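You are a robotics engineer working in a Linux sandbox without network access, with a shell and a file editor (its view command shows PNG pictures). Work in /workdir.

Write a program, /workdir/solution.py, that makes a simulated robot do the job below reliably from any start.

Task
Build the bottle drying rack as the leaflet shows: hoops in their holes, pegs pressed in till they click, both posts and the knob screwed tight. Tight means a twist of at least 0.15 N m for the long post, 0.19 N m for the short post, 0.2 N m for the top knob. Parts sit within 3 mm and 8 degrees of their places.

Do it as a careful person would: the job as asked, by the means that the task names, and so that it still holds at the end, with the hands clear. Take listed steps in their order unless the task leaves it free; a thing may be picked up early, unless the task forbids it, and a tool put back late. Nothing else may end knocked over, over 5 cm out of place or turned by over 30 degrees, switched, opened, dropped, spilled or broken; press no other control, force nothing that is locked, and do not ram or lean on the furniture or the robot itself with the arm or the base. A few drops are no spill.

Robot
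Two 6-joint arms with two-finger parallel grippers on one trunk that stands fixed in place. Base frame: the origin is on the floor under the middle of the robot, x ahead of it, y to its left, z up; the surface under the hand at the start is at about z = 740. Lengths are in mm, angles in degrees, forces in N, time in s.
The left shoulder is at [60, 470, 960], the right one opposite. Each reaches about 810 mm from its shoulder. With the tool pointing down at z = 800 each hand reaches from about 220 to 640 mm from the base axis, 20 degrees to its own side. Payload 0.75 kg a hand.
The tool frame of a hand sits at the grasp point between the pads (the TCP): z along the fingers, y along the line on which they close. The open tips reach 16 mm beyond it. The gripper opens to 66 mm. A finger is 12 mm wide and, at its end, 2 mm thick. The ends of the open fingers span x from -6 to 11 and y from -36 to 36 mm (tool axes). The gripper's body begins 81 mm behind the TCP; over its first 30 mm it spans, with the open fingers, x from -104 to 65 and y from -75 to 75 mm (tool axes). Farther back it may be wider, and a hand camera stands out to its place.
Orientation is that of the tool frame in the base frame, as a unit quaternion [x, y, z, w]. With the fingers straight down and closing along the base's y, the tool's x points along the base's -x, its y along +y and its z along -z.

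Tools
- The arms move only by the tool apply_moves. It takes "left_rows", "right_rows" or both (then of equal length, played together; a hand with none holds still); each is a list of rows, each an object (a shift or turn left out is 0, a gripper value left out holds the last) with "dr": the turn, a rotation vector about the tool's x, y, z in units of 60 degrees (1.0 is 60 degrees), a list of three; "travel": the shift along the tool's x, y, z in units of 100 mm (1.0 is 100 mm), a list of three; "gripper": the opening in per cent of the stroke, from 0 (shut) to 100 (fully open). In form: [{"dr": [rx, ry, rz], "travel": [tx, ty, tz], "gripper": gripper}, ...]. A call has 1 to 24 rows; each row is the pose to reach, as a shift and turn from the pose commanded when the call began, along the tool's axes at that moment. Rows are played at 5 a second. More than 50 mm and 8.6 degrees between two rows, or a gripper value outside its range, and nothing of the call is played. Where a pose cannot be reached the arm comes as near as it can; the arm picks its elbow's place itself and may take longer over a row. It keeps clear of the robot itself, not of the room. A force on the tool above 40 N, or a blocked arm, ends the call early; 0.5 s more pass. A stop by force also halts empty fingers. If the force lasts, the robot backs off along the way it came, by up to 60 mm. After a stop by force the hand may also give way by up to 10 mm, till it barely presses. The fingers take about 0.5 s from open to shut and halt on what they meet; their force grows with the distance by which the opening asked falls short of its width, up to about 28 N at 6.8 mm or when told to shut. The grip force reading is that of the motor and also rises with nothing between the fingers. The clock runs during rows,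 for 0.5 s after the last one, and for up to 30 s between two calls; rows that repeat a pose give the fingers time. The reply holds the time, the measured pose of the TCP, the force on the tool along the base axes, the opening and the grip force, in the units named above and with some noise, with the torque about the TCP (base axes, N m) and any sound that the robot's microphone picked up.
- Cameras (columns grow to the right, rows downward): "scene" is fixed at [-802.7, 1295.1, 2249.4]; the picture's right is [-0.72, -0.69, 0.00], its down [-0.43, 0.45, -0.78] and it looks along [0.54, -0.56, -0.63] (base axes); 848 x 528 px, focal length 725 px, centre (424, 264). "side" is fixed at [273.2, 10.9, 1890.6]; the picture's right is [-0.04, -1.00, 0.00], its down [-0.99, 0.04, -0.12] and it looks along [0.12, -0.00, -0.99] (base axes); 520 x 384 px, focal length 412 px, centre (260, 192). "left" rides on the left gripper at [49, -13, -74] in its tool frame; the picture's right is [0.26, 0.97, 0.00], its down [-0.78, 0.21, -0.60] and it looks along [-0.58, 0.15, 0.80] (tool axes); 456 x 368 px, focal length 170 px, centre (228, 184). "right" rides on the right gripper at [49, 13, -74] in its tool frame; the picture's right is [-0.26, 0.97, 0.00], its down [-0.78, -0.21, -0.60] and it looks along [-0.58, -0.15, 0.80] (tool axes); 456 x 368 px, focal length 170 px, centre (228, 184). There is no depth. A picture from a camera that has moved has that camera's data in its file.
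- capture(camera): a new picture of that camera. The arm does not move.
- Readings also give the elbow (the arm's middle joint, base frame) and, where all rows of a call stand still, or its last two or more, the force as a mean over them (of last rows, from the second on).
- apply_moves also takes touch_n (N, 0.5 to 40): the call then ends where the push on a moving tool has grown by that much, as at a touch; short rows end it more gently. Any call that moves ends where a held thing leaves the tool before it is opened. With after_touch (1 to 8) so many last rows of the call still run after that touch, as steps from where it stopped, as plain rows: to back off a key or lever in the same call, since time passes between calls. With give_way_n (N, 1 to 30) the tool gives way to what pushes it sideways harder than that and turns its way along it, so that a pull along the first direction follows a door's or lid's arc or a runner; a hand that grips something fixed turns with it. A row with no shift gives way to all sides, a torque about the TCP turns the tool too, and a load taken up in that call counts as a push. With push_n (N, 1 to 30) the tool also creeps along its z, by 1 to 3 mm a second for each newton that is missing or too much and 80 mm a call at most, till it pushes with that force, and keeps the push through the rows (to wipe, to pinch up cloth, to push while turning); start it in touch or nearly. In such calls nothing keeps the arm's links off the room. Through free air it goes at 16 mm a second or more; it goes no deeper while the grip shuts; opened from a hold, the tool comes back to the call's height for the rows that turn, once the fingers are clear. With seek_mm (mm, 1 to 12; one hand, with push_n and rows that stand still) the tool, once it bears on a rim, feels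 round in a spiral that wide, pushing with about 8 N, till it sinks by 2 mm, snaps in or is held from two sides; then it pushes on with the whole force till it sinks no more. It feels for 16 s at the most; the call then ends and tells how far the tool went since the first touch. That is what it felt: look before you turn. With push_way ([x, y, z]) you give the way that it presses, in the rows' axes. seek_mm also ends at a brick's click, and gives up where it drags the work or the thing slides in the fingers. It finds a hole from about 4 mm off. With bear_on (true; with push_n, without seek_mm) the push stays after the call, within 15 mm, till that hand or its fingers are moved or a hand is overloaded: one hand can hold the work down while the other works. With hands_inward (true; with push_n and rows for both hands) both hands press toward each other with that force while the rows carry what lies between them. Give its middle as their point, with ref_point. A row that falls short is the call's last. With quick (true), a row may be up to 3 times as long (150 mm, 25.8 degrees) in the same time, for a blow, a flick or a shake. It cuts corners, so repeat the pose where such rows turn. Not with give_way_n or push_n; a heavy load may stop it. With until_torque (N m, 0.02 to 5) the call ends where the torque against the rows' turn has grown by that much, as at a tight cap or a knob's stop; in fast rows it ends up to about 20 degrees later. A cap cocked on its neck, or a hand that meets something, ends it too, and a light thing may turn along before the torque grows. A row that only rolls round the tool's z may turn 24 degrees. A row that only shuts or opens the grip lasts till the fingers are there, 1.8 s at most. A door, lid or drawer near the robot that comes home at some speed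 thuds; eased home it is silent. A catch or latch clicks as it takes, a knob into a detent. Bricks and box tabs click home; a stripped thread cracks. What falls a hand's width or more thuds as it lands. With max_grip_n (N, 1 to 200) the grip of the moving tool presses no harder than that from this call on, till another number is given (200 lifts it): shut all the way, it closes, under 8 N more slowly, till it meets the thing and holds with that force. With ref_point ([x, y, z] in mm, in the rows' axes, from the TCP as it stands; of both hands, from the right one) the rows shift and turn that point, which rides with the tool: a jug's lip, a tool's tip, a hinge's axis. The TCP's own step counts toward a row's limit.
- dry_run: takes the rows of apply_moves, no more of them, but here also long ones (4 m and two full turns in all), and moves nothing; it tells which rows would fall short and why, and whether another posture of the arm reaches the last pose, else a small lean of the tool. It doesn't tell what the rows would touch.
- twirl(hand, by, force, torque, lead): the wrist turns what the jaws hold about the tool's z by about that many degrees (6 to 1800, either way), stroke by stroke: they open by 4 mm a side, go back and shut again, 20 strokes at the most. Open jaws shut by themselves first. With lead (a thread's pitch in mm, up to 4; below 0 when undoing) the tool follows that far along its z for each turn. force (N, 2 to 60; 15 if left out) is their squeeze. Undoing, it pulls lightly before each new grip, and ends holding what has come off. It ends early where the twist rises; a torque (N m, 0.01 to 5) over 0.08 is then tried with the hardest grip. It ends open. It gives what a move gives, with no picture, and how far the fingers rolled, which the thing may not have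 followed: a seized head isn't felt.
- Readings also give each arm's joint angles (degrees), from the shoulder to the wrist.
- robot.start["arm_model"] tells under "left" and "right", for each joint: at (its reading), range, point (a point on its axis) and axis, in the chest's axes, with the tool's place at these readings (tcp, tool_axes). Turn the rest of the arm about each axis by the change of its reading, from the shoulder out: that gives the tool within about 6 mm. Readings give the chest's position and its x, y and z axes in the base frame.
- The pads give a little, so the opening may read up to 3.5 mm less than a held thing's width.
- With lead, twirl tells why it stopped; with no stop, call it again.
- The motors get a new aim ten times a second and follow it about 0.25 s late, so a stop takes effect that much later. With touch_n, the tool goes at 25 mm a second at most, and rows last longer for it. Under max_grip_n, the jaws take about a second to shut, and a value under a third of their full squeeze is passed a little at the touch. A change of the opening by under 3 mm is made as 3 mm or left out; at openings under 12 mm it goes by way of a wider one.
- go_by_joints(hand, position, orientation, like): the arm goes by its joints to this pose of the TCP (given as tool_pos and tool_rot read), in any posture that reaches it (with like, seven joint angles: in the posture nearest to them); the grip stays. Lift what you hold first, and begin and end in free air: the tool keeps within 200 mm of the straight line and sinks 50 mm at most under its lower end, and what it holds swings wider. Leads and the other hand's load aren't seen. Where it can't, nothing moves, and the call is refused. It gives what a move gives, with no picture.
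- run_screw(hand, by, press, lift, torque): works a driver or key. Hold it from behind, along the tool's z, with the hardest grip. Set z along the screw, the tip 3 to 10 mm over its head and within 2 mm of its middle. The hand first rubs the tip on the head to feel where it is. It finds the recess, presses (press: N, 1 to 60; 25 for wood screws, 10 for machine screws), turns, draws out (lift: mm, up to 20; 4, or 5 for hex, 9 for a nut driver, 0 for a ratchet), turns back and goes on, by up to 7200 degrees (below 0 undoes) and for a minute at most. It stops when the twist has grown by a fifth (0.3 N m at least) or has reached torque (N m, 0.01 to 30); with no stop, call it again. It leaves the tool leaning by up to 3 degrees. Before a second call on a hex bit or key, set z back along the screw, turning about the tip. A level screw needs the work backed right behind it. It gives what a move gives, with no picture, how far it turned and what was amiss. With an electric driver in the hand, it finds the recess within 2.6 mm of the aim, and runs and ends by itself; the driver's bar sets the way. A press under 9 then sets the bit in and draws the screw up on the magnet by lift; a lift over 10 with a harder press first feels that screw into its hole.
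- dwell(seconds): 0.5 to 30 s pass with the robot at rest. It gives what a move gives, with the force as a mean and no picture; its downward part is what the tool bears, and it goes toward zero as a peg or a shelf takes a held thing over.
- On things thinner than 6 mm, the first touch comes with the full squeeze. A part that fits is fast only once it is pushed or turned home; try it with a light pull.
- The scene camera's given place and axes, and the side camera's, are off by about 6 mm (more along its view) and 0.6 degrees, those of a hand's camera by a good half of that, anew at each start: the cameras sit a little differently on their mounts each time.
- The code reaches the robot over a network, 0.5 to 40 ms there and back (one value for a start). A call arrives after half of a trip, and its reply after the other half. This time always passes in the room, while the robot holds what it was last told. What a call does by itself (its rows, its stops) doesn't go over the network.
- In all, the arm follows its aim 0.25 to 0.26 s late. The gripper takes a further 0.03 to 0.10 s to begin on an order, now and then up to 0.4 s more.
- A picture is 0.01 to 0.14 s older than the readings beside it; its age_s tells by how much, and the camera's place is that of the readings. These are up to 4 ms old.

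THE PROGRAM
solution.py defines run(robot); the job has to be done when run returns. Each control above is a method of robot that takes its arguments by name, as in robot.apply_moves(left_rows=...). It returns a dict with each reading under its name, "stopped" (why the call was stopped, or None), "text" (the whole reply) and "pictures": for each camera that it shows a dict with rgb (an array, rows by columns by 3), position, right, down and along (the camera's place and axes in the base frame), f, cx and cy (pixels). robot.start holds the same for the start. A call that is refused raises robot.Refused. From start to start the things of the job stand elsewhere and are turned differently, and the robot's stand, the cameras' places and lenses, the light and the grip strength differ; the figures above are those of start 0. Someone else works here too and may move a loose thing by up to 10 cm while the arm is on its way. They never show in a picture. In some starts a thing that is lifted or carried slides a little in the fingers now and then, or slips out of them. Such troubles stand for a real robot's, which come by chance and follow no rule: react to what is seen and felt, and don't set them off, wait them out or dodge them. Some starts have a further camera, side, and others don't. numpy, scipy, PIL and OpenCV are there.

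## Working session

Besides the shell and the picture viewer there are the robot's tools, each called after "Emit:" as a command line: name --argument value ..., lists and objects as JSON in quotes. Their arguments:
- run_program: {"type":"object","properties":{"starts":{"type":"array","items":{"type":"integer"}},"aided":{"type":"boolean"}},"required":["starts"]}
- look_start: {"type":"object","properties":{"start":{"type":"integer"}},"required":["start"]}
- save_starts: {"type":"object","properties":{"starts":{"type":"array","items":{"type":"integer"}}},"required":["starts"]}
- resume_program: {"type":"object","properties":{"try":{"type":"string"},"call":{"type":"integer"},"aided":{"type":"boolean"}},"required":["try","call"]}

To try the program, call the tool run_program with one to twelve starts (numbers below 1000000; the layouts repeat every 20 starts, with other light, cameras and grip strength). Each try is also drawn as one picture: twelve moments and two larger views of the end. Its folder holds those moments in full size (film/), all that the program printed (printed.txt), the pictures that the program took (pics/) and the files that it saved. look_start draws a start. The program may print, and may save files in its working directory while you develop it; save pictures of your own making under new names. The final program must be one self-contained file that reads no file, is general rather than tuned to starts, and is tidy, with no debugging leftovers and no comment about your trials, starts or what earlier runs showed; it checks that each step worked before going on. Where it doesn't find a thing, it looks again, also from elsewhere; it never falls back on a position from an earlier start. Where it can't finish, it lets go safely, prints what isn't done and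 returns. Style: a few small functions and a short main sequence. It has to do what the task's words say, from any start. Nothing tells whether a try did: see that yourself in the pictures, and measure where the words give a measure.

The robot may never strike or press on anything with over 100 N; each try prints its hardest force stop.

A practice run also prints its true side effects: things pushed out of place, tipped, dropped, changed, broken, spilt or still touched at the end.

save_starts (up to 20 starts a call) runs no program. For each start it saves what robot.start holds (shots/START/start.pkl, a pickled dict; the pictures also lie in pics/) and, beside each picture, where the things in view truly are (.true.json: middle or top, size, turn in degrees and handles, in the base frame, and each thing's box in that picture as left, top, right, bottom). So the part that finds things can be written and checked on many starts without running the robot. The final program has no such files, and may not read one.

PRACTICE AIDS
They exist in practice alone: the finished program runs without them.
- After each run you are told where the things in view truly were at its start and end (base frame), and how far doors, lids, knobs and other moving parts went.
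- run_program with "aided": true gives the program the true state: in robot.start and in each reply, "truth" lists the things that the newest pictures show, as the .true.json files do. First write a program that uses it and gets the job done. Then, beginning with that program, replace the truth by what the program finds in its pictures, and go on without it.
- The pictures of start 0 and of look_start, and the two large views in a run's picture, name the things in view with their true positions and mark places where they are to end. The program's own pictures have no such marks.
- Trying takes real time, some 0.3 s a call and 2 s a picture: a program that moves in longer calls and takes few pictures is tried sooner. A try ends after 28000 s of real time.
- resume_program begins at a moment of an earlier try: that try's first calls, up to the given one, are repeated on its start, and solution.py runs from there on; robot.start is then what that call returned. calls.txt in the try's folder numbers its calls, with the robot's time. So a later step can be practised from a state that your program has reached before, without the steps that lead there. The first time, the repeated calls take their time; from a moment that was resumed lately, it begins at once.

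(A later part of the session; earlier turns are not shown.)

```bash
cd /workdir; cat src/50_world* src/60_handling*
```

```text
# ------------------------------------------------------------------ what is on the table

Grip = collections.namedtuple("Grip", "height width heading aside", defaults=(0, 0))
HOOP_GRIPS = [Grip(75, 11, 90), Grip(45, 56.6), *(Grip(z, 6.6, 0, y) for z in (45, 25) for y in (25, -25))]
PEG_GRIPS = {"orange": [Grip(z, 12) for z in (77, 55, 33)], "green": [Grip(z, 12) for z in (95, 132, 68, 40)]}


class Part(Thing):
    """A part of the rack. Its origin is at its foot, its seat is its pose on the base."""

    def __init__(self, name, shape, period, grips, rest, rise=0.0):
        super().__init__(name, shape)
        self.period = period  # it looks the same after such a turn about its axis
        self.grips = grips    # where it can be held, the best first
        self.rest = rest      # its axis' height when it lies on its side
        self.rise = rise      # what it adds to the tower's height
        self.middle = np.array([0, 0, HUB / 2 if period == 90 else max(grips).height * 0.6])
        self.ends = [np.eye(4), shift(z=np.ptp(shape[0][0][:, 2]) + 2 * shape[0][0][:, 2].min()) @ turn(y=180)]
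        self.girth = max(norm(points[:, :2], axis=1).max() for points, _ in shape)

    def width(self, grasp):
        """Its thickness between the fingers."""
        return min(self.grips, key=lambda grip: abs(wrap(bearing(grasp[:, 1]) - 90 - grip.heading, 180))
                   + abs(grasp[1, 3] - grip.aside)).width


class Bench:
    """The arms and all that is known of the table."""

    def __init__(self, robot):
        self.arms = self.right, self.left = Arm(robot, "right"), Arm(robot, "left")
        self.base, self.leaflet = Thing("rack base", base_shape()), Thing("leaflet", leaflet_shape())
        self.mat, self.insert = Thing("mat", tray_shape(*MAT_HALF)), Thing("insert", insert_shape())
        self.hoops = [Part("hoop", hoop_shape(), 180, HOOP_GRIPS, 4.5) for _ in HOOP_SLOTS]
        self.pegs = {colour: [Part(f"{colour} peg", peg_shape(colour), 10, PEG_GRIPS[colour], 7) for _ in slots]
                     for colour, slots in PEG_SLOTS.items()}
        self.posts = [Part(name, post_shape(name), 10, [Grip(z, 26) for z in (top - 8, top / 2, 12)], 13, top)
                      for name, top in POST_BODY.items()]
        self.crowns = [Part(f"{colour} crown", crown_shape(colour), 90, [Grip(18.5, 31)], None, HUB)
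                       for colour in CROWN_ARM]
        self.knob = Part("top knob", knob_shape(), 10, [Grip(29, 32)], 16)
        self.tower = [*self.crowns, self.knob, *self.posts]
        self.parts = [*self.hoops, *self.pegs["orange"], *self.pegs["green"], *self.tower]
        self.area = None

    def loose(self):
        return [part for part in self.parts if part.seat is None and all(arm.held is not part for arm in self.arms)]

    def seated(self):
        return [part for part in self.parts if part.seat is not None]

    def arms_for(self, part):
        """The arms that can set a part, first the one on whose side it is laid out."""
        return [self.right] if part in self.tower else [self.left, self.right]

    def other(self, arm):
        return self.left if arm is self.right else self.right

    def half(self, arm):
        """The part of the table that an arm searches, as (x, x, y, y)."""
        near, _, right, left = self.area
        return (near + 15, 780, -100, left) if arm is self.left else (near + 15, 780, right, 100)

    def scene(self, *without):
        """All things that have been found, with those in a hand or on the base put in place."""
        for part in self.seated():
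            part.pose = self.base.pose @ part.seat
        for arm in self.arms:
            if arm.held:
                arm.held.pose = arm.pose @ inv(arm.grasp)
        things = [self.base, self.leaflet, self.mat, self.insert, *self.parts]
        return [thing for thing in things if thing.pose is not None and thing not in without]

    def tower_seat(self):
        """The seat of the tower's next part."""
        return shift(*STUD, FLOOR + sum(part.rise for part in self.seated()))

    def ground(self, point):
        """The height of the surface at a point."""
        tower = self.base.pose @ self.tower_seat()
        if norm(tower[:2, 3] - point[:2]) < 13:
            return tower[2, 3]
        for thing, half, top in ((self.base, BASE_HALF, FLOOR), (self.mat, MAT_HALF, 5), (self.insert, INSERT_HALF, 5)):
            if thing.pose is not None and (abs(carry(inv(thing.pose), point)[:2]) < half).all():
                return TABLE + top
        return TABLE

    def obstacles(self, *without, over=TABLE):
        points = np.concatenate([carry(thing.pose, thing.skin) for thing in self.scene(*without)])
        return cKDTree(points[points[:, 2] > over + 5], balanced_tree=False)


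def gap(obstacles, poses, points, enough=20.0):
    """How near these points of the tool frame come to the obstacles in any of the poses."""
    moved = np.concatenate([carry(pose, points) for pose in poses])
    moved = moved[moved[:, 2] < obstacles.maxes[2] + enough]
    return obstacles.query(moved, distance_upper_bound=enough)[0].min(initial=enough)


def stances(part, floor):
    """The ways a part may stand or lie, each with the turns to try and its look-alikes."""
    yield shift(z=floor), np.arange(0, part.period, 10 if part.period == 10 else 6), part.ends[:1]
    if part.rest:
        likes = [shift(z=along) @ end for along in (0, 9, -9) for end in part.ends]
        yield shift(-part.middle[2], 0, floor + part.rest) @ turn(y=90), np.arange(0, 360, 8), likes


def likeness(bench, part, pose, pictures):
    """Fits a part to the pictures, starting from a pose. Returns how well it matches, and its pose."""
    trial, views = Thing(part.name, part.shape, pose), [copy.copy(picture) for picture in pictures]
    share, length = fit(views, bench.scene(part) + [trial], about(trial), (), (8, 7, 5, 4, 3, 2, 2))[trial]
    return share * ramp(length, 20, 60), trial.pose


def locate(bench, part, pictures, area, floor):
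    """Searches the pictures for a part, standing or lying. Returns how sure the best find is, and its pose."""
    best = 0, None
    for stance, yaws, ends in stances(part, floor):
        for score, pose in search(pictures, part.shape, stance, yaws, area, bench.scene(part), count=5):
            for end in ends if score > 0.35 and best[0] < 0.7 else ():
                guess = shift(z=bench.ground(carry(pose, part.middle)) - floor) @ pose @ end
                share, found = likeness(bench, part, guess, pictures)
                if share * score ** 0.5 > best[0]:
                    best = share * score ** 0.5, found
        if best[0] > 0.7:
            break
    return best


def locate_base(bench, pictures):
    """Fits the base where it is thought to be or, failing that, where the pictures show it."""
    def poses():
        yield base.pose
        for _, pose in search(pictures, base.shape, shift(z=TABLE), np.arange(0, 360, 4), (250, 720, -350, 350), slack=6):
            yield pose

    base, before = bench.base, bench.base.pose
    for base.pose in poses():
        trials = [copy.copy(picture) for picture in pictures]
        share, length = fit(trials, bench.scene(), about(base, ON_TABLE), (), (14, 10, 8, 5, 3, 2, 2), STEADY)[base]
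        if share > 0.6 and length > 100:
            return
    base.pose = before
    raise Moved(base)


def table_area(pictures):
    """The table top's extent as (x, x, y, y), from where the colour of wood sets in most sharply."""
    xs, ys = np.arange(140, 780, 4.0), np.arange(-820, 820, 4.0)
    wood = layer([(picture, np.float32(~picture.blind)) for picture in pictures], "wood", TABLE, xs, ys, 0) ** 4
    ahead = np.convolve(wood[abs(ys) < 450].mean(0), [1, 1, 0, -1, -1], "same")
    across = np.convolve(wood[:, xs > 300].mean(1), [1, 1, 0, -1, -1], "same")
    return (xs[np.argmax(ahead * (xs > 150) * (xs < 360))], xs[-1],
            ys[np.argmax(across * (abs(ys + 630) < 170))], ys[np.argmin(across * (abs(ys - 600) < 200))])


def place_fixtures(bench, pictures):
    """Finds the leaflet and the two trays, and the tray's tint in each camera."""
    foot = [(block((0, 100), (-210, 210), (0, 1)), "paper")]
    bench.leaflet.pose = search(pictures, foot, shift(z=TABLE), np.arange(-40, 40, 2), (520, 820, -300, 300),
                                [bench.base])[0][1]
    for arm, tray, area in ((bench.left, bench.insert, (300, 600, 120, 540)),
                            (bench.right, bench.mat, (300, 600, -580, -200))):
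        own = [picture for picture in pictures if picture.arm is arm]
        tray.pose = search(own, tray.shape[:1], shift(z=TABLE), np.arange(-180, 0, 3), area, [bench.base])[0][1]
        fit(own, bench.scene(), about(tray, ON_TABLE), [bench.base], (8, 5, 3))
        inside = [picture.blueness()[(paint(picture, [tray])[0] >= 0) & ~picture.blind] for picture in own]
        arm.cast = float(np.median(np.concatenate(inside)))


# ------------------------------------------------------------------ moving among things

CLEAR = 35.0  # how far the hand stands back from a grip
IN_HAND = (2.5, .5, 2, .7, 4, .7)
SLIPS = [shift(x, 0, z) @ turn(y=angle) for z in (0, 6, 12) for x in (0, 4, -4) for angle in (0, 8, -8, 18, -18)]


def load_skin(arm, opening):
    """The surface of the hand and of what it holds, in the tool frame."""
    held = [carry(inv(arm.grasp), arm.held.skin)] if arm.held else []
    return np.concatenate([hand_skin(opening), *held])


def swing(arm, start, goal):
    """Poses on the way from start to goal by the joints."""
    first, last = arm.posture(start), arm.posture(goal)
    for count in itertools.count(int(abs(last - first).max() / 14) + 1):
        poses = [arm.true_pose(joints) for joints in np.linspace(first, last, count + 1)]
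        steps = np.array([to_six(inv(a) @ b) for a, b in zip(poses, poses[1:])])
        if norm(steps[:, :3], axis=1).max() < 32 and norm(steps[:, 3:], axis=1).max() < 6.5:
            return poses[1:]


def raised(arm, pose, height):
    """The pose lifted to a height, and drawn in or out as far as the arm needs."""
    for reach in sorted(range(-200, 120, 10), key=abs):
        moved = carry(turn(z=arm.heading(pose[:3, 3])), (reach, 0, max(height - pose[2, 3], 0)))
        if arm.reaches(shift(*moved) @ pose, margin=2):
            return shift(*moved) @ pose
    return pose


def travel(bench, arm, goal, gripper=None, low=TABLE):
    """Goes to a pose over the lowest way that keeps clear of everything, the other arm parked."""
    if goal is not arm.home:
        park(bench, bench.other(arm))
    obstacles, points = bench.obstacles(arm.held), load_skin(arm, max(arm.opening, gripper or 0))[::2]
    start, ways = arm.pose, []

    def room(poses):
        lowest = min(carry(pose, points)[:, 2].min() for pose in poses)
        return min(gap(obstacles, poses, points), lowest - TABLE)

    ends = 0.8 * room([start, goal])
    for height in range(int(max(min(start[2, 3], goal[2, 3]), low)), 1160, 25):
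        first, last = raised(arm, start, height), raised(arm, goal, height)
        up, across, down = line(start, first, 20), swing(arm, first, last), line(last, goal, 20)
        spare = min(room(up + down) - min(ends, 10), room(across) - 16)
        ways.append((spare, up + across + down))
        if spare >= 0:
            break
    spare, poses = max(ways, key=lambda way: way[0])
    if spare < 0 and room(poses) < min(4, ends):
        raise Trouble(f"the {arm.name} arm finds no clear way")
    arm.run(poses, gripper)


def park(bench, arm):
    if norm(arm.pose[:3, 3] - arm.home[:3, 3]) > 30:
        travel(bench, arm, arm.home, low=TABLE + 260)


def glance(bench, arm, thing, earlier=()):
    """Measures a thing in a new picture, which it returns."""
    picture, before, fits = arm.look(), thing.pose, []
    for reaches in ((7, 5, 3, 2, 2), (24, 18, 12, 7, 5, 3, 2, 2)):
        thing.pose, views = before, [copy.copy(view) for view in (*earlier, picture)]
        loose = about(thing, ON_TABLE if thing is bench.base else None)
        fits.append((fit(views, bench.scene(), loose, (), reaches, STEADY)[thing][0], thing.pose, views[-1]))
        if fits[0][0] > 0.7:
            break
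    share, thing.pose, picture = max(fits, key=lambda found: found[0])
    if share < 0.5:
        thing.pose = before
        raise Moved(thing)
    return picture


def check_ends(bench, part, picture):
    """Makes sure that a lying part has not been taken end for end."""
    (share, _), (other, pose) = (likeness(bench, part, part.pose @ end, [picture]) for end in part.ends)
    if other > share + 0.1:
        part.pose = pose
        raise Trouble(f"the {part} lies the other way round")


def check_grip(bench, arm, picture):
    """Measures how the held part sits in the fingers, where it may have slid or swung."""
    part, scene, best = arm.held, bench.scene(), (0.3, arm.grasp)
    if not arm.holds(arm.width):
        raise Trouble(f"the {part} has slipped out")
    for slip in SLIPS:
        part.pose = arm.pose @ slip @ inv(arm.grasp)
        share, _ = fit([copy.copy(picture)], scene, {part: (arm.pose, IN_HAND)}, (), (7, 5, 3, 2, 2), STEADY)[part]
        if share > best[0] + 0.1:
            best = share, inv(part.pose) @ arm.pose
        if share > 0.7:
            break
    arm.grasp = best[1]


# ------------------------------------------------------------------ choosing grips

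@functools.cache
def grasps(part, tilts):
    """The hand's poses in a part's axes, each with a cost, the cheapest first.

    The lower grips are for a part that lies. One leg of a hoop serves only to move it aside.
    """
    found, own = [], cKDTree(part.skin)
    for (rank, grip), tilt, flip in itertools.product(enumerate(part.grips), tilts, (0, 180)):
        if tilt >= (60 if grip.aside else 30 if rank > 1 else 0):
            for back in (0, 5, 9, 12, 15) if tilt > 25 and part.rest else [0]:
                grasp = (shift(0, grip.aside, grip.height) @ downward(grip.heading, tilt, flip)
                         @ shift(-2.5 * (part.period == 90), 0, -back))
                if gap(own, [grasp], hand_skin(grip.width + JAW_ROOM), 3) > 2.5:
                    cost = (min(tilt, 45) / 15) ** 1.5 + flip / 180 + back / 5 + 2 * min(rank, 2) + grip.width / 10
                    found.append((cost, grasp))
    return sorted(found, key=lambda option: option[0])


def turned(part, pose):
    """All the poses in which the part looks as it does in this one."""
    return [pose @ turn(z=angle) for angle in range(0, 360, max(part.period, 15))]


def awkwardness(arm, hand):
    joints = _, _, elbow, twist, pitch, roll = arm.posture(hand)
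    return (abs(twist) / 40 + abs(roll) / 120 + 3 * ramp(pitch, 35, 12) + 3 * ramp(elbow, 45, 24)
            + 3 * sum(abs(joints - mishap).max() < 18 for mishap in arm.mishaps))


def surroundings(bench, part, pose):
    """The obstacles round a part that rests in a pose, and the height of the surface under it."""
    ground = bench.ground(carry(pose, part.middle))
    return bench.obstacles(part, over=ground), ground


def way_in(hand):
    """Poses on the hand's way to a grip: down from above, then along its fingers."""
    back = hand @ shift(z=-CLEAR)
    return [hand, hand @ shift(z=-CLEAR / 2), *(shift(z=height) @ back for height in range(0, 120, 20))]


def best_turn(arm, part, pose, grasp, room):
    """The cost and the turn of a resting part for which the hand gets to it best."""
    obstacles, ground = room
    points, options, best = hand_skin(part.width(grasp) + JAW_ROOM), [], (np.inf, None)
    for variant in turned(part, pose):
        hand = variant @ grasp
        if (arm.reaches(hand, 4) and (points @ hand[2, :3]).min() + hand[2, 3] > ground
                and arm.reaches(hand @ shift(z=-CLEAR), 1) and arm.reaches(shift(z=CLEAR) @ hand, 1)):
            options.append((awkwardness(arm, hand) + 12 * abs(hand[2, 1]), variant))
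    for cost, variant in sorted(options, key=lambda option: option[0]):
        if cost < best[0]:
            clear = gap(obstacles, way_in(variant @ grasp), points, 14)
            if clear > 4 and cost + (14 - clear) / 2 < best[0]:
                best = cost + (14 - clear) / 2, variant
    return best


def plan(bench, arm, part, start, goals, tilts):
    """How to take a part from start to the first goal that works: (start, grasp, goal) or None."""
    here = surroundings(bench, part, start)
    grips = [(cost, grasp, functools.cache(functools.partial(best_turn, arm, part, start, grasp, here)))
             for cost, grasp in grasps(part, tilts)]
    for goal in goals:
        best, there = (np.inf, None), surroundings(bench, part, goal)
        for cost, grasp, take in grips:
            if cost < best[0] and cost + take()[0] < best[0]:
                effort, end = best_turn(arm, part, goal, grasp, there)
                if cost + take()[0] + effort < best[0]:
                    best = cost + take()[0] + effort, (take()[1], grasp, end)
        if best[1]:
            return best[1]
    return None


# ------------------------------------------------------------------ taking and putting

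def approach(bench, arm, thing, grasp, opening):
    """Brings the open fingers round a thing, measuring it on the way."""
    travel(bench, arm, thing.pose @ grasp @ shift(z=-CLEAR), opening)
    first = glance(bench, arm, thing)
    if lean(thing.pose) > 45:
        check_ends(bench, thing, first)
    arm.glide(thing.pose @ grasp @ shift(z=-20), pace=10)
    glance(bench, arm, thing, [first])
    arm.settle(thing.pose @ grasp, within=2)


def pick(bench, arm, part, grasp):
    approach(bench, arm, part, grasp, part.width(grasp) + JAW_ROOM)
    if lean(part.pose) > 45:
        arm.push(shift(z=-5) @ part.pose @ grasp)
    arm.grip(0)
    if not arm.holds(part.width(grasp)):
        raise Moved(part)
    along_pads = to_six(inv(part.pose @ grasp) @ arm.pose) * (1, 0, 1, 0, 1, 0)
    arm.held, arm.grasp, arm.width = part, grasp @ to_pose(along_pads), part.width(grasp)
    arm.glide(shift(z=25) @ arm.pose, pace=7)


def let_go(arm):
    """Stops pressing, opens the fingers and draws them back."""
    arm.relax()
    if arm.held:
        arm.held.pose, arm.held = arm.pose @ inv(arm.grasp), None
    arm.grip(arm.opening + JAW_ROOM + 1)
    arm.glide(arm.pose @ shift(z=-CLEAR), pace=10)


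def free_spots(bench, arm, part):
    """Poses in which a part can stand clear of everything near an arm, the best first."""
    tray = bench.mat if arm is bench.right else bench.insert
    others, spots = cKDTree(bench.obstacles(part, bench.mat, bench.insert).data[:, :2]), []
    for spot in block(np.arange(bench.area[0] + 70, 600, 20), tray.place[1] + arm.side * np.arange(-60, 240, 20), [0]):
        grounds = {bench.ground(spot + corner) for corner in block((-35, 35), (-35, 35), [0])}
        room = others.query(spot[:2])[0]
        flaws = (len(grounds) > 1) + max(45 + part.girth - room, 0) / 10
        cost = 200 * flaws + abs(norm(spot[:2] - arm.shoulder[:2]) - 440) / 3 - min(room, 110)
        spots.append((cost, spot + max(grounds) * UP))
    chosen = []
    for _, spot in sorted(spots, key=lambda option: option[0]):
        if all(norm(spot - other) > 50 for other in chosen):
            chosen.append(spot)
    return [shift(*spot) for spot in chosen[:5]]


def put_down(bench, arm, pose):
    travel(bench, arm, shift(z=25) @ pose @ arm.grasp)
    check_grip(bench, arm, arm.look())
    arm.settle(shift(z=6) @ pose @ arm.grasp, within=3)
    arm.push(shift(z=-4) @ pose @ arm.grasp)
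    let_go(arm)


def lay_down(bench, arm):
    """Lowers the held part, as it hangs under the hand, on to a free spot."""
    spot = free_spots(bench, arm, arm.held)[0]
    hand = spot @ downward(arm.heading(spot[:, 3])) @ shift(z=-load_skin(arm, arm.opening)[:, 2].max())
    put_down(bench, arm, hand @ inv(arm.grasp))


def lying_spots(bench, arm, part, spots):
    """Poses in which a part can lie on free spots so that the arm can stand it up from there."""
    for angle, spot in itertools.product((110, -110, 135, -135, 80, -80, 180, 45, -45), spots[:3]):
        pose = spot @ turn(z=arm.heading(spot[:, 3]) + angle) @ shift(-part.middle[2], 0, part.rest) @ turn(y=90)
        room = surroundings(bench, part, pose)
        if any(best_turn(arm, part, pose, grasp, room)[0] < 5 for _, grasp in grasps(part, (48, 55))):
            yield pose


def bring_near(bench, part):
    """Stands a part near an arm or, if that cannot be done at once, lays it there. Returns whether it could."""
    for arm in bench.arms_for(part):
        spots = free_spots(bench, arm, part)
        way = part in bench.tower and plan(bench, arm, part, part.pose, spots, range(0, 75, 8))
        if not way and lean(part.pose) > 45:
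            way = plan(bench, arm, part, part.pose, lying_spots(bench, arm, part, spots), range(50, 155, 10))
        if way:
            part.pose, grasp, goal = way
            pick(bench, arm, part, grasp)
            put_down(bench, arm, goal)
            return True
    return False


def clear_way(bench):
    """Takes loose parts away from between the trays, where the base has to move."""
    for part in bench.loose():
        if part.pose is not None and bench.mat.place[1] + 110 < carry(part.pose, part.middle)[1] < bench.insert.place[1] - 110:
            bring_near(bench, part)
```

```bash
cd /workdir; cat src/62_survey* src/65_base*
```

```text
# ------------------------------------------------------------------ looking round
# Views are (x, y) looked at, the hand's height and its roll.

SWEEPS = {"right": [(580, -60, 260, 0), (400, -150, 260, 60), (560, -230, 260, -20),
                    (380, -330, 250, 0), (560, -430, 260, -40), (430, -520, 280, -90)],
          "left": [(430, 200, 290, -50), (450, 280, 290, 0), (420, 400, 290, 60)]}
MIDDLE = [(360, 0, 270, -40), (500, 60, 270, 0), (340, 160, 270, 30)]
ELSEWHERE = [(0, 0, 0, 0), (-50, 40, 10, 35), (30, -50, 20, -35)]


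def sweep(arm, views):
    pictures = []
    for x, y, height, roll in views:
        arm.glide(view_pose(arm, (x, y, TABLE), height, roll))
        pictures.append(arm.look())
    arm.glide(arm.home)
    return pictures


def hunt(bench, part, pictures):
    """Searches for a part on its arm's side, on the tower, on the base and on the other side."""
    x, y, top = (bench.base.pose @ bench.tower_seat())[:3, 3]
    corners = carry(bench.base.pose, block(*np.outer(BASE_HALF, (-1, 1)), [0]))
    own, best = bench.arms_for(part)[0], (0, None)
    for arm, area, floor in ((own, bench.half(own), TABLE + 3), (own, (x - 12, x + 12, y - 12, y + 12), top),
                             (own, np.sort(corners.T[:2])[:, ::3].ravel(), TABLE + FLOOR),
                             (bench.other(own), bench.half(bench.other(own)), TABLE + 3)):
        if best[0] < 0.6:
            views = [picture for picture in pictures if picture.arm is arm]
            best = max(best, locate(bench, part, views, area, floor), key=lambda find: find[0])
    return best


def locate_parts(bench, pictures):
    """Finds each loose part where it was before or else anywhere, the plain cases first."""
    place_fixtures(bench, pictures)
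    for picture in pictures:
        picture.mask_room(bench.area)
    for part in bench.loose():
        if part.pose is not None:
            share, pose = likeness(bench, part, part.pose, pictures)
            part.pose = pose if share > 0.6 else None
    for enough, part in itertools.product((0.66, 0.42), bench.loose()):
        if part.pose is None:
            sure, pose = hunt(bench, part, pictures)
            part.pose = pose if sure > enough else None


def survey(bench):
    """Calibrates both arms on the base and finds everything on the table."""
    views, pictures, fingers, bench.base.pose = [], [], {}, None
    for arm in bench.arms:
        arm.offsets, arm.mount = np.zeros(6), to_pose(MOUNTS[arm.name])
        arm.glide(arm.home, gripper=STROKE)
    for arm in bench.arms:
        own = gather_views(arm, bench.base)
        views += own
        own += sweep(arm, SWEEPS[arm.name])
        fingers[arm] = sight_fingers(arm, own)
        pictures += own
    if solve_offsets(views, fingers, [bench.base]) > 0.5:
        raise Trouble("the views of the base do not agree")
    for picture in pictures:
        picture.place()
    bench.area = table_area(pictures)
    locate_parts(bench, pictures)


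def look_round(bench, attempt):
    """Finds everything anew, each time from other places."""
    pictures = []
    for arm, views in ((bench.right, SWEEPS["right"]), (bench.left, MIDDLE + SWEEPS["left"])):
        arm.grip(STROKE)
        pictures += sweep(arm, np.add(views, ELSEWHERE[attempt % len(ELSEWHERE)]))
    locate_base(bench, pictures)
    locate_parts(bench, pictures)


def count_parts(bench):
    for part in bench.loose():
        if part.pose is None:
            raise Trouble(f"no {part} is to be seen")




# ------------------------------------------------------------------ drawing the base within reach
# Places on the table are complex numbers here; the base's pose is (centre, facing).

PIVOT = 175.0  # the radius of gyration of the base's friction
CELL = 4.0
HANDLE_ROOM = 32.0


def flat(points):
    points = np.asarray(points, float)
    return points[..., 0] + 1j * points[..., 1]


def overreach(bench, centre, facing):
    """How far the hoops' slots, the pegs' slots and the stud lie beyond easy reach."""
    def distance(arm, place):
        return abs(centre + facing * place - flat(arm.shoulder))

    hoops = [np.minimum(*(distance(bench.left, flat(slot) + tilt) for tilt in (60j, -60j))) - 570
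             for slot in HOOP_SLOTS]
    pegs = [distance(bench.left, flat(slot)) - 635 for slots in PEG_SLOTS.values() for slot in slots]
    return np.maximum([np.max(hoops, 0), np.max(pegs, 0), 2 * (distance(bench.right, flat(STUD)) - 525)], 0)


def free_space(bench):
    """A function that tells how far the base's outline is from other things and the table's edge."""
    taken = np.ones((400, 250), np.uint8)
    taken[:, :int((bench.area[0] - 4) / CELL)] = 0
    for thing in bench.scene(bench.base, *bench.seated()):
        points = carry(thing.pose, thing.skin)
        cells = np.int32(np.round((points[points[:, 2] < TABLE + 60, :2] + (0, 800)) / CELL))
        if len(cells) and bench.ground(thing.place) < TABLE + FLOOR:
            cv2.fillConvexPoly(taken, cv2.convexHull(cells), 0)
    space = CELL * (cv2.distanceTransform(taken, cv2.DIST_L2, 5) - cv2.distanceTransform(1 - taken, cv2.DIST_L2, 5))
    corners = flat([(1, 1), (-1, 1), (-1, -1), (1, -1)] * np.array(BASE_HALF)) / CELL
    rim = np.concatenate([np.linspace(a, b, int(abs(b - a) / 5), endpoint=False)
                          for a, b in zip(corners, np.roll(corners, 1))])
    table = np.array([np.min([np.roll(space, (-round(at.imag), -round(at.real)), (0, 1)) for at in rim * facing], 0)
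                      for facing in np.exp(1j * np.radians(np.arange(0, 180, 2)))])

    def clearance(centre, facing):
        cells = (centre + 800j) / CELL + (.5 + .5j)
        return table[np.int32(np.round(np.angle(facing, True) / 2)) % 90,
                     np.int32(cells.imag).clip(0, 399), np.int32(cells.real).clip(0, 249)]

    return clearance


def pulled(centre, facing, handle, move):
    """The base's pose after a point of it has been drawn along a straight line."""
    angle = np.angle(facing * handle / move)
    swung = 2 * np.arctan(np.tan(angle / 2) * np.exp(-abs(move * handle) / (PIVOT ** 2 + abs(handle) ** 2)))
    after = facing * np.exp(1j * (swung - angle))
    return centre + move + (facing - after) * handle, after


def free_handles(bench):
    """The empty sockets and the stud or, once all are filled, the sockets of the short pegs."""
    places = [(x, y + 25) for x, y in HOOP_SLOTS[::2]] + [*PEG_SLOTS["orange"], *PEG_SLOTS["green"], STUD]
    seats = [part.seat[:2, 3] for part in bench.seated()]
    return flat([place for place in places if all(norm(seat - place) > 30 for seat in seats)] or PEG_SLOTS["orange"])


def next_pulls(bench, clearance, centre, facing):
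    """All the pulls from these poses: (pose's index, handle, move, effort, centre, facing)."""
    handles = free_handles(bench)[:, None, None]
    moves = np.exp(1j * np.radians(np.arange(0, 360, 15)))[:, None] * np.arange(14, 170, 14)
    centre, facing = centre[:, None, None, None], facing[:, None, None, None]
    before, start = clearance(centre, facing), centre + facing * handles
    reach = np.min([np.maximum(abs(start - flat(arm.shoulder)), abs(start + moves - flat(arm.shoulder)))
                    for arm in bench.arms], 0)
    centre, facing = pulled(centre, facing, handles, moves)
    room = np.minimum.accumulate(clearance(centre, facing), axis=-1)
    effort = 4 + abs(moves) / 100 + 0.4 * np.maximum(20 - room, 0) + np.maximum(reach - 620, 0) / 10
    chosen = node, handle, way, length = np.nonzero((room >= np.minimum(before - 1, 6)) & (reach < 660))
    return node, handles[handle, 0, 0], moves[way, length], effort[chosen], centre[chosen], facing[chosen]


def best_pulls(bench, needs):
    """Searches the chains of pulls. Returns the first pulls (handle, move) that help, best first."""
    clearance, cheapest = free_space(bench), np.full((40, 80, 36), np.inf)
    centre, facing, effort = flat([bench.base.place]), flat([bench.base.pose[:, 0]]), np.zeros(1)
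    now, firsts, found = (needs @ overreach(bench, centre, facing))[0], None, {}
    while len(centre):
        node, handle, move, more, centre, facing = next_pulls(bench, clearance, centre, facing)
        firsts, effort = np.c_[handle, move] if firsts is None else firsts[node], effort[node] + more
        costs = effort + needs @ overreach(bench, centre, facing)
        order = np.argsort(costs)
        for index in order[:1000]:
            if costs[index] < found.get(tuple(firsts[index]), now):
                found[tuple(firsts[index])] = costs[index]
        cells = np.ravel_multi_index(np.int32([centre.real // 24, centre.imag // 24, np.angle(facing, True) // 10]),
                                     cheapest.shape, mode="wrap")
        keep = order[np.unique(cells[order], return_index=True)[1]]
        keep = keep[effort[keep] + 4 < np.minimum(cheapest.flat[cells[keep]], min(found.values(), default=now))]
        cheapest.flat[cells[keep]] = effort[keep]
        centre, facing, effort, firsts = centre[keep], facing[keep], effort[keep], firsts[keep]
    return sorted(found, key=found.get)


def pull_grip(bench, handle, move):
    """The arm and the pose in the base's axes in which it can best make a pull, or None."""
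    base, options = bench.base, []
    spot = shift(handle.real, handle.imag, FLOOR + 7)
    for arm, heading, tilt, flip in itertools.product(bench.arms, range(0, 360, 15),
                                                      (0, 12, 24, 36), (0, 180)):
        grasp = spot @ downward(heading, tilt, flip) @ shift(-3, 0, -12)
        hand = base.pose @ grasp
        ends = [hand, shift(move.real, move.imag) @ hand]
        if (tilt or not flip) and all(arm.reaches(end, 5) and arm.reaches(end @ shift(z=-CLEAR), 2) for end in ends):
            across = abs(np.sin(np.angle(flat(hand[:, 1]) / move)))
            options.append((max(awkwardness(arm, end) for end in ends) + tilt / 15 + 2 * across, arm, grasp))
    after = pulled(flat(base.place), flat(base.pose[:, 0]), handle, move)[1] / flat(base.pose[:, 0])
    swung = base.pose @ spot @ turn(z=-np.angle(after, True)) @ inv(spot)
    points = np.concatenate([base.skin, *(carry(part.seat, part.skin) for part in bench.seated())])
    points = carry(base.pose, points[(norm(points - spot[:3, 3], axis=1) > 14) & (points[:, 2] > RIM + 1)])
    own, others = cKDTree(points), bench.obstacles(base, *bench.seated())
    for _, arm, grasp in sorted(options, key=lambda option: option[0])[:40]:
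        hands = way_in(base.pose @ grasp)
        if (gap(own, hands + [swung @ grasp], hand_skin(HANDLE_ROOM)) > 7 and
                gap(others, [shift(step.real, step.imag) @ hands[0] for step in np.linspace(0, move, 5)],
                    hand_skin(HANDLE_ROOM)) > 12):
            return arm, grasp
    return None


def view_base(bench, arm, roll=0.0):
    travel(bench, arm, view_pose(arm, bench.base.place, 270, roll))
    locate_base(bench, [arm.look()])


def drag(bench, arm, grasp, move):
    """Takes the base by a socket or the stud and draws it along."""
    base = bench.base
    approach(bench, arm, base, grasp, HANDLE_ROOM)
    arm.grip(0)
    if not 4 < arm.opening < 21:
        raise Moved(base)
    start, handle = arm.pose, flat(carry(grasp, (3, 0, 12)))
    goal = shift(move.real, move.imag) @ start
    arm.play(line(start, goal, 7))
    lag = flat(goal[:, 3] - arm.pose[:, 3])
    arm.play(line(goal, shift(lag.real, lag.imag) @ goal, 7))
    centre, facing = pulled(flat(base.place), flat(base.pose[:, 0]), handle, flat(arm.pose[:, 3] - start[:, 3]))
    base.pose = shift(centre.real, centre.imag, TABLE) @ turn(z=np.angle(facing, True))
    let_go(arm)
    view_base(bench, arm)


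def arrange(bench, needs):
    """Draws the base to where the arms reach its hoop slots, peg slots and stud, as far as needed."""
    for pulls in range(16):
        strain = overreach(bench, flat(bench.base.place), flat(bench.base.pose[:, 0]))
        if not strain[np.array(needs) > 0.5].any() or any(arm.held for arm in bench.arms):
            return
        if pulls == 0:
            clear_way(bench)
        for handle, move in best_pulls(bench, needs)[:30]:
            grip = pull_grip(bench, handle, move)
            if grip:
                drag(bench, *grip, move)
                break
        else:
            return
```

```bash
cd /workdir; cat src/70_steps* src/80_main*; cat dev/ed.py dev/rp.py dev/off.py dev/st.py dev/build.py; ls dev
```

```text
# ------------------------------------------------------------------ putting parts in place

NUDGES = [(0, 0), (0, 0), (1.4, 0), (-1.4, 0), (0, 1.4), (0, -1.4)]
SLANTS = (0, 8, 16, 24, 32, 40, 48, 55)


def over(bench, arm, seat, height):
    """The hand's pose in which the held part is that high over its seat."""
    return shift(z=height) @ bench.base.pose @ seat @ arm.grasp


def clearance(bench, arm, seat):
    """How high the held part's foot is over its seat."""
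    return (arm.pose @ inv(arm.grasp) - bench.base.pose @ seat)[2, 3]


def next_seats(bench, parts, slots):
    """For each of these like parts that is still loose, the free slot farthest from the left arm."""
    seats = [shift(*slot, FLOOR) for slot in slots if all(norm(part.seat[:2, 3] - slot) > 10 for part in bench.seated())]
    seats.sort(key=lambda seat: norm((bench.base.pose @ seat)[:3, 3] - bench.left.shoulder))
    return {part: seats[-1] for part in parts if part.seat is None}


def fetch(bench, seats, tilts):
    """Gets one of the parts in hand. Returns the arm, and the part's seat turned to suit the grip."""
    base = bench.base
    for arm in bench.arms:
        if arm.held:
            goal = base.pose @ seats[arm.held] if arm.held in seats else None
            goal = goal if goal is None else best_turn(arm, arm.held, goal, arm.grasp, surroundings(bench, arm.held, goal))[1]
            if goal is None:
                raise Trouble(f"the {arm.held} cannot be set as it is held")
            return arm, inv(base.pose) @ goal
    seen = [part for part in seats if part.pose is not None]
    for part in sorted(seen, key=lambda part: (lean(part.pose) < 45, part.middle[2], -norm(part.place - bench.left.shoulder))):
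        for _ in range(3):
            for arm in bench.arms_for(part):
                way = plan(bench, arm, part, part.pose, [base.pose @ seats[part]], tilts)
                if way:
                    part.pose, grasp, goal = way
                    seat = inv(base.pose) @ goal
                    pick(bench, arm, part, grasp)
                    return arm, seat
            if not bring_near(bench, part):
                break
    raise Trouble(f"no {next(iter(seats))} is {'to be had' if seen else 'to be seen'}")


def pecks(bench, arm, seat, mouth, forces):
    """Tries the held part again and again at the mouth of its seat, which lies that high over it.

    Yields at each push how high the part stays. A hoop is measured beside its sockets, as
    its feet do not show against them.
    """
    aside = 20 * (arm.held in bench.hoops) * np.sign(carry(inv(bench.base.pose @ seat), arm.shoulder)[0])
    for nudge in NUDGES:
        travel(bench, arm, over(bench, arm, seat @ shift(aside), mouth + 20))
        check_grip(bench, arm, glance(bench, arm, bench.base))
        arm.glide(over(bench, arm, seat, mouth + 7), pace=6)
        picture = glance(bench, arm, bench.base)
        if not aside:
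            check_grip(bench, arm, picture)
        aim = shift(*nudge) @ over(bench, arm, seat, mouth)
        arm.settle(shift(z=3) @ aim, within=1.2)
        arm.push(shift(z=-3) @ aim)
        for force in forces:
            arm.press(aim, force)
            yield clearance(bench, arm, seat)
        arm.glide(shift(z=15) @ arm.pose, pace=6)
    raise Trouble(f"the {arm.held} does not go in")


def lower(bench, arm, seat, mouth, forces):
    for height in pecks(bench, arm, seat, mouth, forces):
        if height < mouth - 4:
            return


def misfit(bench, part, seat, pictures):
    """How the pictures show a part shifted and turned from its seat, as a pose, or None if they do not."""
    place = bench.base.pose @ seat
    seen = Thing(part.name, part.shape, place)
    share, length = fit(pictures, bench.scene(part) + [seen], about(seen, (1, 1, 2, 3, 3, 5)), [bench.base],
                        (8, 6, 4, 3, 2, 2), STEADY)[seen]
    return inv(place) @ seen.pose if share > 0.4 and length > 15 else None


def set_on(bench, seats, mouth):
    """Sets a part loosely in its place, lets go and checks that it sits there."""
    arm, seat = fetch(bench, seats, SLANTS)
    part = arm.held
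    lower(bench, arm, seat, mouth, (4, 6))
    arm.push(over(bench, arm, seat, -2))
    let_go(arm)
    error = misfit(bench, part, seat, [glance(bench, arm, bench.base)])
    if error is None or norm(error[:3, 3]) > 5 or lean(error) > 8 or abs(bearing(error[:, 0])) > 4:
        raise Trouble(f"the {part} does not sit in its place")
    part.seat = seat @ turn(z=bearing(error[:, 0]))


def set_hoop(bench):
    arrange(bench, (1, .25, .25))
    set_on(bench, next_seats(bench, bench.hoops, HOOP_SLOTS), PIN)


def pinch(bench, hoop, error):
    """Takes a leaning hoop by its top and stands it upright in its sockets."""
    place = bench.base.pose @ hoop.seat
    room, options = surroundings(bench, hoop, place), []
    for arm, (cost, grasp) in itertools.product(bench.arms, grasps(hoop, SLANTS)):
        effort, variant = best_turn(arm, hoop, place, grasp, room)
        if variant is not None and hoop.width(grasp) == hoop.grips[0].width:
            options.append((cost + effort, arm, inv(bench.base.pose) @ variant @ grasp))
    if not options:
        raise Trouble("a hoop leans and no hand gets to it")
    _, arm, grasp = min(options, key=lambda option: option[0])
    aside = (hoop.seat @ error - hoop.seat)[:3] @ (inv(hoop.seat) @ grasp)[:, 3]
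    approach(bench, arm, bench.base, shift(*aside) @ grasp, hoop.width(inv(hoop.seat) @ grasp) + JAW_ROOM)
    arm.grip(0)
    arm.settle(bench.base.pose @ grasp)
    let_go(arm)


def straighten_hoops(bench):
    """Looks at the hoops, which have play in their sockets, and pinches those that lean."""
    for _ in range(4):
        middle = carry(bench.base.pose, (*HOOP_SLOTS[1], 0))
        arm, pictures = min(bench.arms, key=lambda arm: norm(middle - arm.shoulder)), []
        for roll in (-40, 40):
            travel(bench, arm, view_pose(arm, middle, 270, roll), STROKE)
            pictures.append(glance(bench, arm, bench.base))
        errors = {hoop: misfit(bench, hoop, hoop.seat, pictures) for hoop in bench.hoops}
        leaning = [hoop for hoop, error in errors.items()
                   if error is not None and abs(carry(error, hoop.middle)[0]) > 2.4]
        if not leaning:
            return
        pinch(bench, leaning[0], errors[leaning[0]])
    raise Trouble("a hoop does not stand upright")


def press_peg(bench):
    """Presses a peg into its socket till it clicks."""
    arrange(bench, (0, 1, .7))
    orange, green = (next_seats(bench, bench.pegs[colour], slots) for colour, slots in PEG_SLOTS.items())
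    arm, seat = fetch(bench, orange | green, SLANTS)
    peg, snaps = arm.held, arm.snaps
    lower(bench, arm, seat, PIN, (4, 7, 10))
    for force in range(10, 30, 3):
        arm.press(over(bench, arm, seat, 0), force)
        if arm.snaps > snaps:
            peg.seat, peg.carrier = seat, bench.base
            return let_go(arm)
    raise Trouble(f"the {peg} does not click")


# ------------------------------------------------------------------ the tower

WRIST = 150.0  # how far the wrist rolls each way
TIGHT = {"long post": 0.15, "short post": 0.19, "top knob": 0.2}  # N m
WRIST_FRICTION = 0.1


def set_crown(bench, crown):
    arrange(bench, (0, 0, 1))
    set_on(bench, {crown: bench.tower_seat()}, STUD_LENGTH)
    crown.carrier = bench.base


def seen_height(bench, arm):
    """The height of the held part's foot as the camera sees it against the base, lifted or not."""
    picture = arm.look()
    fit([picture], bench.scene(), {}, [bench.base], (12, 9, 6, 4, 3, 2, 2), (6, 6, 6, 2, 2, 2))
    return (picture.pose @ inv(arm.mount) @ inv(arm.grasp))[2, 3]


def is_fast(bench, arm):
    """Pulls lightly at the held part. If it is fast, it stays or the base comes along."""
    start, height = arm.pose, seen_height(bench, arm)
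    arm.play([shift(z=7) @ start] * 3)
    if seen_height(bench, arm) > height + 3:
        return False
    arm.play([start] * 2)
    return True


def start_thread(bench, part):
    """Sets a post or the knob on its stud and turns it, till it has taken the thread."""
    arrange(bench, (0, 0, 1))
    arm, seat = fetch(bench, {part: bench.tower_seat()}, (0,))
    seat = seat @ turn(z=WRIST / 2 + arm.posture(over(bench, arm, seat, 0))[5])
    for _ in pecks(bench, arm, seat, 13 if part is bench.posts[0] else STUD_LENGTH - HUB, (4,)):
        part.seat, foot = seat, shift(*(arm.pose @ inv(arm.grasp))[:3, 3])
        arm.play([shift(z=angle / 180) @ foot @ turn(z=angle) @ inv(foot) @ arm.pose
                  for angle in np.linspace(0, -1.5 * WRIST, 30)], force=2)
        arm.relax()
        if is_fast(bench, arm):
            return let_go(arm)
        part.seat = None


def stroke(bench, part):
    """Takes hold of a part on its thread and turns it on. Returns the twist it bears in the end."""
    arm, (hold, width, _, _) = bench.right, part.grips[0]
    place = carry(bench.base.pose @ part.seat, (0, 0, hold + 1))
    grasp = inv(bench.base.pose) @ shift(*place) @ downward(arm.heading(place))
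    travel(bench, arm, bench.base.pose @ grasp @ shift(z=-30), width + JAW_ROOM)
    glance(bench, arm, bench.base)
    arm.roll(-WRIST)
    arm.settle(bench.base.pose @ grasp @ turn(z=-WRIST))
    arm.grip(0)
    if not arm.holds(width):
        part.seat = None
        raise Moved(part)
    twists = [0.0]
    if arm.roll(2 * WRIST - 10, until_torque=0.15):
        while len(twists) < 10 and min(twists[-2:]) < 0.38 and arm.joints[5] < 163:
            arm.move(np.tile([0, 0, 0, 0, 0, 5.0], (3, 1)))
            twists.append(arm.twist)
    let_go(arm)
    arm.roll(-arm.joints[5])
    return np.mean(twists[-2:]) - WRIST_FRICTION


def screw_on(bench, part):
    """Screws a post or the knob down, stroke by stroke, till it is tight."""
    if part.seat is None:
        start_thread(bench, part)
    twists, tight = [0.0], TIGHT[part.name]
    while max(twists) < tight + 0.06 and len(twists) < 11 and sum(twist > tight / 2 for twist in twists) < 4:
        twists.append(stroke(bench, part))
    if max(twists) < tight / 2:
        part.seat = None
        raise Trouble(f"the {part} has not taken its thread")
    if max(twists) < tight:
        print(f"Not sure: the fingers slip on the {part} at {max(twists):.2f} N m")
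    part.carrier = bench.base


# ------------------------------------------------------------------ the job

ATTEMPTS = 6


def back_off(bench, arm):
    """Gets a hand clear of the work. It keeps a loose part that it still holds."""
    if arm.held and arm.held.seat is None and arm.holds(arm.width):
        arm.relax()
        arm.glide(raised(arm, arm.pose, arm.pose[2, 3] + 30), pace=7)
    elif arm.held or arm.pose[2, 3] < TABLE + 245:
        let_go(arm)
    park(bench, arm)


def recover(bench, attempt):
    """Takes stock after a mishap. A part in hand gets a second try before it is laid down."""
    for arm in sorted(bench.arms, key=lambda arm: arm.pose[2, 3]):
        back_off(bench, arm)
    for arm in bench.arms:
        if arm.held:
            view_base(bench, arm, ELSEWHERE[attempt % len(ELSEWHERE)][3])
            if attempt % 3:
                return
            lay_down(bench, arm)
            park(bench, arm)
    look_round(bench, attempt - 1)


def persist(bench, step, *details):
    """Does a step, and does it again after each mishap."""
    for arm in bench.arms:
        arm.mishaps.clear()
    for attempt in range(ATTEMPTS):
        try:
            if attempt and bench.area:
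                recover(bench, attempt)
            return step(bench, *details)
        except Trouble as trouble:
            print(f"{step.__name__}: {trouble}")
            for arm in bench.arms:
                arm.mishaps.append(arm.joints)
    raise Trouble(f"{step.__name__} failed {ATTEMPTS} times")


def stand_down(bench, arm):
    """Leaves a hand empty and clear of the rack."""
    for _ in range(ATTEMPTS):
        try:
            back_off(bench, arm)
            if not arm.held:
                return
            lay_down(bench, arm)
        except Trouble as trouble:
            print(f"stand_down: {trouble}")


def build(bench):
    persist(bench, survey)
    persist(bench, count_parts)
    for _ in HOOP_SLOTS:
        persist(bench, set_hoop)
    persist(bench, straighten_hoops)
    for _ in itertools.chain(*PEG_SLOTS.values()):
        persist(bench, press_peg)
    for post, crown in zip(bench.posts, bench.crowns):
        persist(bench, screw_on, post)
        persist(bench, set_crown, crown)
    persist(bench, screw_on, bench.knob)
    persist(bench, straighten_hoops)


def run(robot):
    bench = Bench(robot)
    try:
        build(bench)
    except Trouble as trouble:
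        print(f"Not done: {trouble}. Not in place: {[part for part in bench.parts if part.seat is None]}")
    for arm in sorted(bench.arms, key=lambda arm: arm.pose[2, 3]):
        stand_down(bench, arm)
def sub(f,a,b,n=1):
    f='/workdir/'+f; s=open(f).read(); assert s.count(a)>=1,(f,a); open(f,'w').write(s.replace(a,b) if n==0 else s.replace(a,b,n))
def cut(f,a,b,new):
    f='/workdir/'+f; s=open(f).read(); i=s.index(a); j=s.index(b,i+1) if b else len(s); open(f,'w').write(s[:i]+new+s[j:])
G,SH,V,SE,A,CA,W,H,SU,B,ST,M=['src/%s.py'%n for n in '10_geometry 20_shapes 30_vision 35_search 40_arm 45_calibration 50_world 60_handling 62_survey 65_base 70_steps 80_main'.split()]
"""replays a run with its own code and keeps the state at each capture; state(run, call) gives it in today's lib"""
from off import *
import os,types
def path(run): return glob.glob(f'/workdir/runs/{run}')[0]
_C={}
def calls(run):
    if run not in _C: _C.clear(); _C[run]=pickle.load(open(path(run)+'/log.pkl','rb'))
    return _C[run]
def snap(B):
    T=[B.base,B.leaflet,B.mat,B.insert,*B.parts]
    return dict(poses=[t.pose for t in T],seats=[p.seat for p in B.parts],area=B.area,arms={a.name:(a.offsets,a.mount,a.cast,B.parts.index(a.held) if a.held else None,a.grasp) for a in (B.left,B.right)})
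def snaps(run):
    f=path(run)+'/snaps.pkl'
    if not os.path.exists(f):
        C=calls(run); M=types.ModuleType('m'); os.chdir('/tmp'); exec(open(path(run)+'/solution.py').read(),M.__dict__); S={}; box=[]
        init=M.Bench.__init__
        def keep(s,r): init(s,r); box.append(s)
        M.Bench.__init__=keep; M.Rec.save=lambda s:None
        class R:
            start=C[0][2]; Refused=KeyError; i=0
            def __getattr__(s,n):
                def g(**k):
                    s.i+=1; assert C[s.i][0]==n
                    if n=='capture': S[s.i]=snap(box[0])
                    return C[s.i][2]
                return g
        M.run(R()); pickle.dump(S,open(f,'wb'))
    return pickle.load(open(f,'rb'))
def state(run,i):
    C=calls(run); s=snaps(run)[i]
    class R: start=C[0][2]
    B=Bench(R); B.area=s['area']
    for t,p in zip([B.base,B.leaflet,B.mat,B.insert,*B.parts],s['poses']): t.pose=p
    for p,seat in zip(B.parts,s['seats']):
        if seat is not None: p.seat=seat; p.carrier=p if p in B.hoops else B.base
    for a in B.arms:
        a.offsets,a.mount,a.cast,h,a.grasp=s['arms'][a.name]; a.held=None if h is None else B.parts[h]; a.width=a.held and a.held.width(a.grasp); a.read(next(c[2] for c in C[i::-1] if a.name+'_tool_pos' in c[2]))
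    a=B.left if C[i][1]['camera']=='left' else B.right
    p=Picture(C[i][2]['pictures'][a.name],a); p.n=i; p.truth=C[i][2].get('truth')
    return B,a,p
"""offline helpers"""
import sys,pickle,time,glob; sys.path.insert(0,'/workdir/dev')
from lib import *
import lib
np.set_printoptions(precision=1,suppress=True,linewidth=200)
def load(run):
    C=pickle.load(open(glob.glob(f'/workdir/runs/{run}*/log.pkl')[0] if not run.endswith('.pkl') else run,'rb'))
    class R: start=C[0][2]
    global B; B=lib.B=Bench(R); A={'left':B.left,'right':B.right}; P=[]; truth={}
    for i,(n,k,r) in enumerate(C):
        if 'left_tool_pos' in r:
            for a in A.values(): a.read(r)
        if n=='capture' and k['camera'] in A:
            a=A[k['camera']]; p=Picture(r['pictures'][a.name],a); p.n=i; p.truth=r.get('truth'); P.append(p)
    return C,A,P
def draw(p,scene,k=2,edges=False):
    im=cv2.resize(p.rgb.astype(np.uint8),None,fx=k,fy=k,interpolation=cv2.INTER_CUBIC)
    for (t,c),(pts,pl,nr) in outline(p,scene,set(scene)).items():
        miss,clear=find_edges(p,c,pl,nr,2)
        for q,m,cl in zip(pl,miss,clear):
            cv2.circle(im,tuple(np.round(((q+.5)*k-.5)*16).astype(int)),10,(255,0,255) if cl and abs(m)<1 else (255,0,0),-1,cv2.LINE_AA,4)
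    cs,_=cv2.findContours(cv2.resize(p.blind.astype(np.uint8),None,fx=k,fy=k,interpolation=cv2.INTER_NEAREST),cv2.RETR_LIST,cv2.CHAIN_APPROX_NONE)
    cv2.drawContours(im,cs,-1,(0,255,255),1)
    cv2.putText(im,str(getattr(p,'n','')),(3,14),0,.5,(255,255,0),1)
    return im
def show(ims,cols=3,name='a'):
    h=max(i.shape[0] for i in ims); w=max(i.shape[1] for i in ims)
    M=np.zeros((h*((len(ims)+cols-1)//cols),w*min(cols,len(ims)),3),np.uint8)
    for i,im in enumerate(ims):
        if im.ndim==2: im=np.repeat((np.clip(im,0,1)*255).astype(np.uint8)[...,None],3,2)
        M[(i//cols)*h:(i//cols)*h+im.shape[0],(i%cols)*w:(i%cols)*w+im.shape[1]]=im
    cv2.imwrite(f'/workdir/view/{name}.png',M[...,::-1])
def xyw(pose): return np.r_[pose[:3,3],bearing(pose[:,0]),lean(pose)]
def calibrated(run):
    C,A,P=load(run); base=B.base; views=[]
    for p in P:
        if sum(v.arm is p.arm for v in views)<6 and sight_base(p,base) is not None: views.append(p)
    B.fingers={a:sight_fingers(a,[p for p in views if p.arm is a]) for a in A.values()}
    solve_offsets(views,B.fingers,[base])
    for p in P: p.place()
    return C,A,P,base
def truths(C,name): return [t for t in C[0][2]['truth'] if t['name']==name]
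def crop(p,pt,r=40,k=3,im=None):
    u=p.project(np.array(pt,float)); im=p.rgb if im is None else im
    return cv2.resize(cv2.getRectSubPix(im.astype(np.float32),(2*r,2*r),(float(u[0]),float(u[1]))),None,fx=k,fy=k,interpolation=cv2.INTER_CUBIC).clip(0,255).astype(np.uint8)
def visible(p,pt):
    s=carry(inv(p.pose),pt); u=p.pixels(s)
    return s[2]>30 and (abs(u-p.centre)<p.centre-8).all() and not p.blind[int(u[1]),int(u[0])]
import sys,re,glob
for f in sorted(glob.glob(f'/workdir/runs/{sys.argv[1]}_*/log.txt'),key=lambda f:int(re.findall(r'start(\d+)',f)[0])):
    out=[]; n=0; name=''; fo=''; last=''; tw=[]; prev=''
    for l in open(f):
        w=l.split()
        if w and w[0]=='Traceback': out.append('CRASH')
        if len(w)<3: continue
        if w[2]=='pecks': name=w[3][0]+(w[4][0] if len(w)>4 and w[3] in('long','short','top') else ''); n=0; fo=''
        if w[2]=='push' and len(w)>3 and w[3]!='->' and name and float(re.findall(r'[-\d.]+',l.split('foot')[1])[2] if 'foot' in l else 0)>(10.5 if name not in 'yb' else 23.5): n+=1
        if w[2]=='!!' and 'snap' in l: fo='?'
        elif w[2]=='!!' and 'torque' not in l and 'twist' not in l: out.append('{%s %s}'%(w[0],' '.join(w[3:]).replace('stopped in row','').replace('; the commanded pose is now the measured one','')[:70]))
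        elif w[2]=='press' and fo=='?': fo='@'+w[4]
        if w[2] in('set_hoop','press_peg','set_crown','start_thread') and w[3]=='->': out.append(f'{name}{n if n!=1 else ""}{fo}'); name=''
        if w[2]=='screw_on' and w[3]!='->': tw=[]
        if w[2]=='stroke': tw.append(w[4])
        if w[2]=='screw_on' and w[3]=='->': out.append('(%d:%s %s)'%(len(tw),','.join(t for t in tw if t[0]!='-'),''.join('%s%.0f'%(a,float(b)) for a,b in re.findall(r"\('([yb])', ([-\d.]+)\)",l))))
        if w[2]=='drag' and w[3]!='->': out.append('D')
        if w[2]=='pinch': out.append('PINCH')
        if w[2]=='SABOTAGE': out.append('<%s>'%' '.join(w[3:]))
        if w[2]=='put_down' and w[3]!='->': out.append('P')
        if w[2]=='TROUBLE': out.append('[%s %s]'%(w[0],' '.join(w[4:])[:60]))
        if w[2] in('END','Traceback'): out.append(w[2])
        if w[0].isdigit(): last=' '.join(w[:2])
    print(re.findall(r'start(\d+)',f)[0].rjust(3),' '.join(out).replace('D D','DD').replace('D D','DD'),'|',last)
"""build.py [test.py]: joins src/ into solution.py; with a test file, adds the dev hooks and that file."""
import sys,glob
code=''.join(open(f).read() for f in sorted(glob.glob('/workdir/src/*.py')))
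open('/workdir/dev/lib.py','w').write(code)
if len(sys.argv)>1:
    code+='\n'+open('/workdir/dev/hooks.py').read()+'\n'+open(sys.argv[1]).read()
open('/workdir/solution.py','w').write(code)
armdata.pkl
build.py
cache
dims.py
ds.py
e.py
ed.py
g0.py
g1.py
g2.py
g3.py
g4.py
g5.py
g6.py
g7.py
g8.py
head0.py
hooks.py
k0.py
k1.py
k2.py
k3.py
k4.py
k5.py
lib.py
mk.py
mont.py
mounts.pkl
o1.py
o10.py
o11.py
o12.py
o13.py
o2.py
o3.py
o4.py
o5.py
o6.py
o7.py
o8.py
o9.py
off.py
p0.py
p1.py
p2.py
p3.py
p4.py
p5.py
q.py
q1.py
q2.py
q3.py
q4.py
q5.py
rp.py
rs.py
s1.py
s2.py
s3.py
src_015
st.py
summ.py
sv.py
t.py
t0.py
t1.py
t2.py
t3.py
t_a1.py
t_e1.py
t_e2.py
t_e3.py
t_e4.py
t_k1.py
t_m1.py
t_m2.py
t_servo.py
t_servo2.py
t_survey.py
top.py
v0.py
v1.py
v10.py
v11.py
v2.py
v3.py
v4.py
v5.py
v6.py
v7.py
v8.py
v9.py
w1.py
w2.py
w3.py
w4.py
w5.py
w6.py
```

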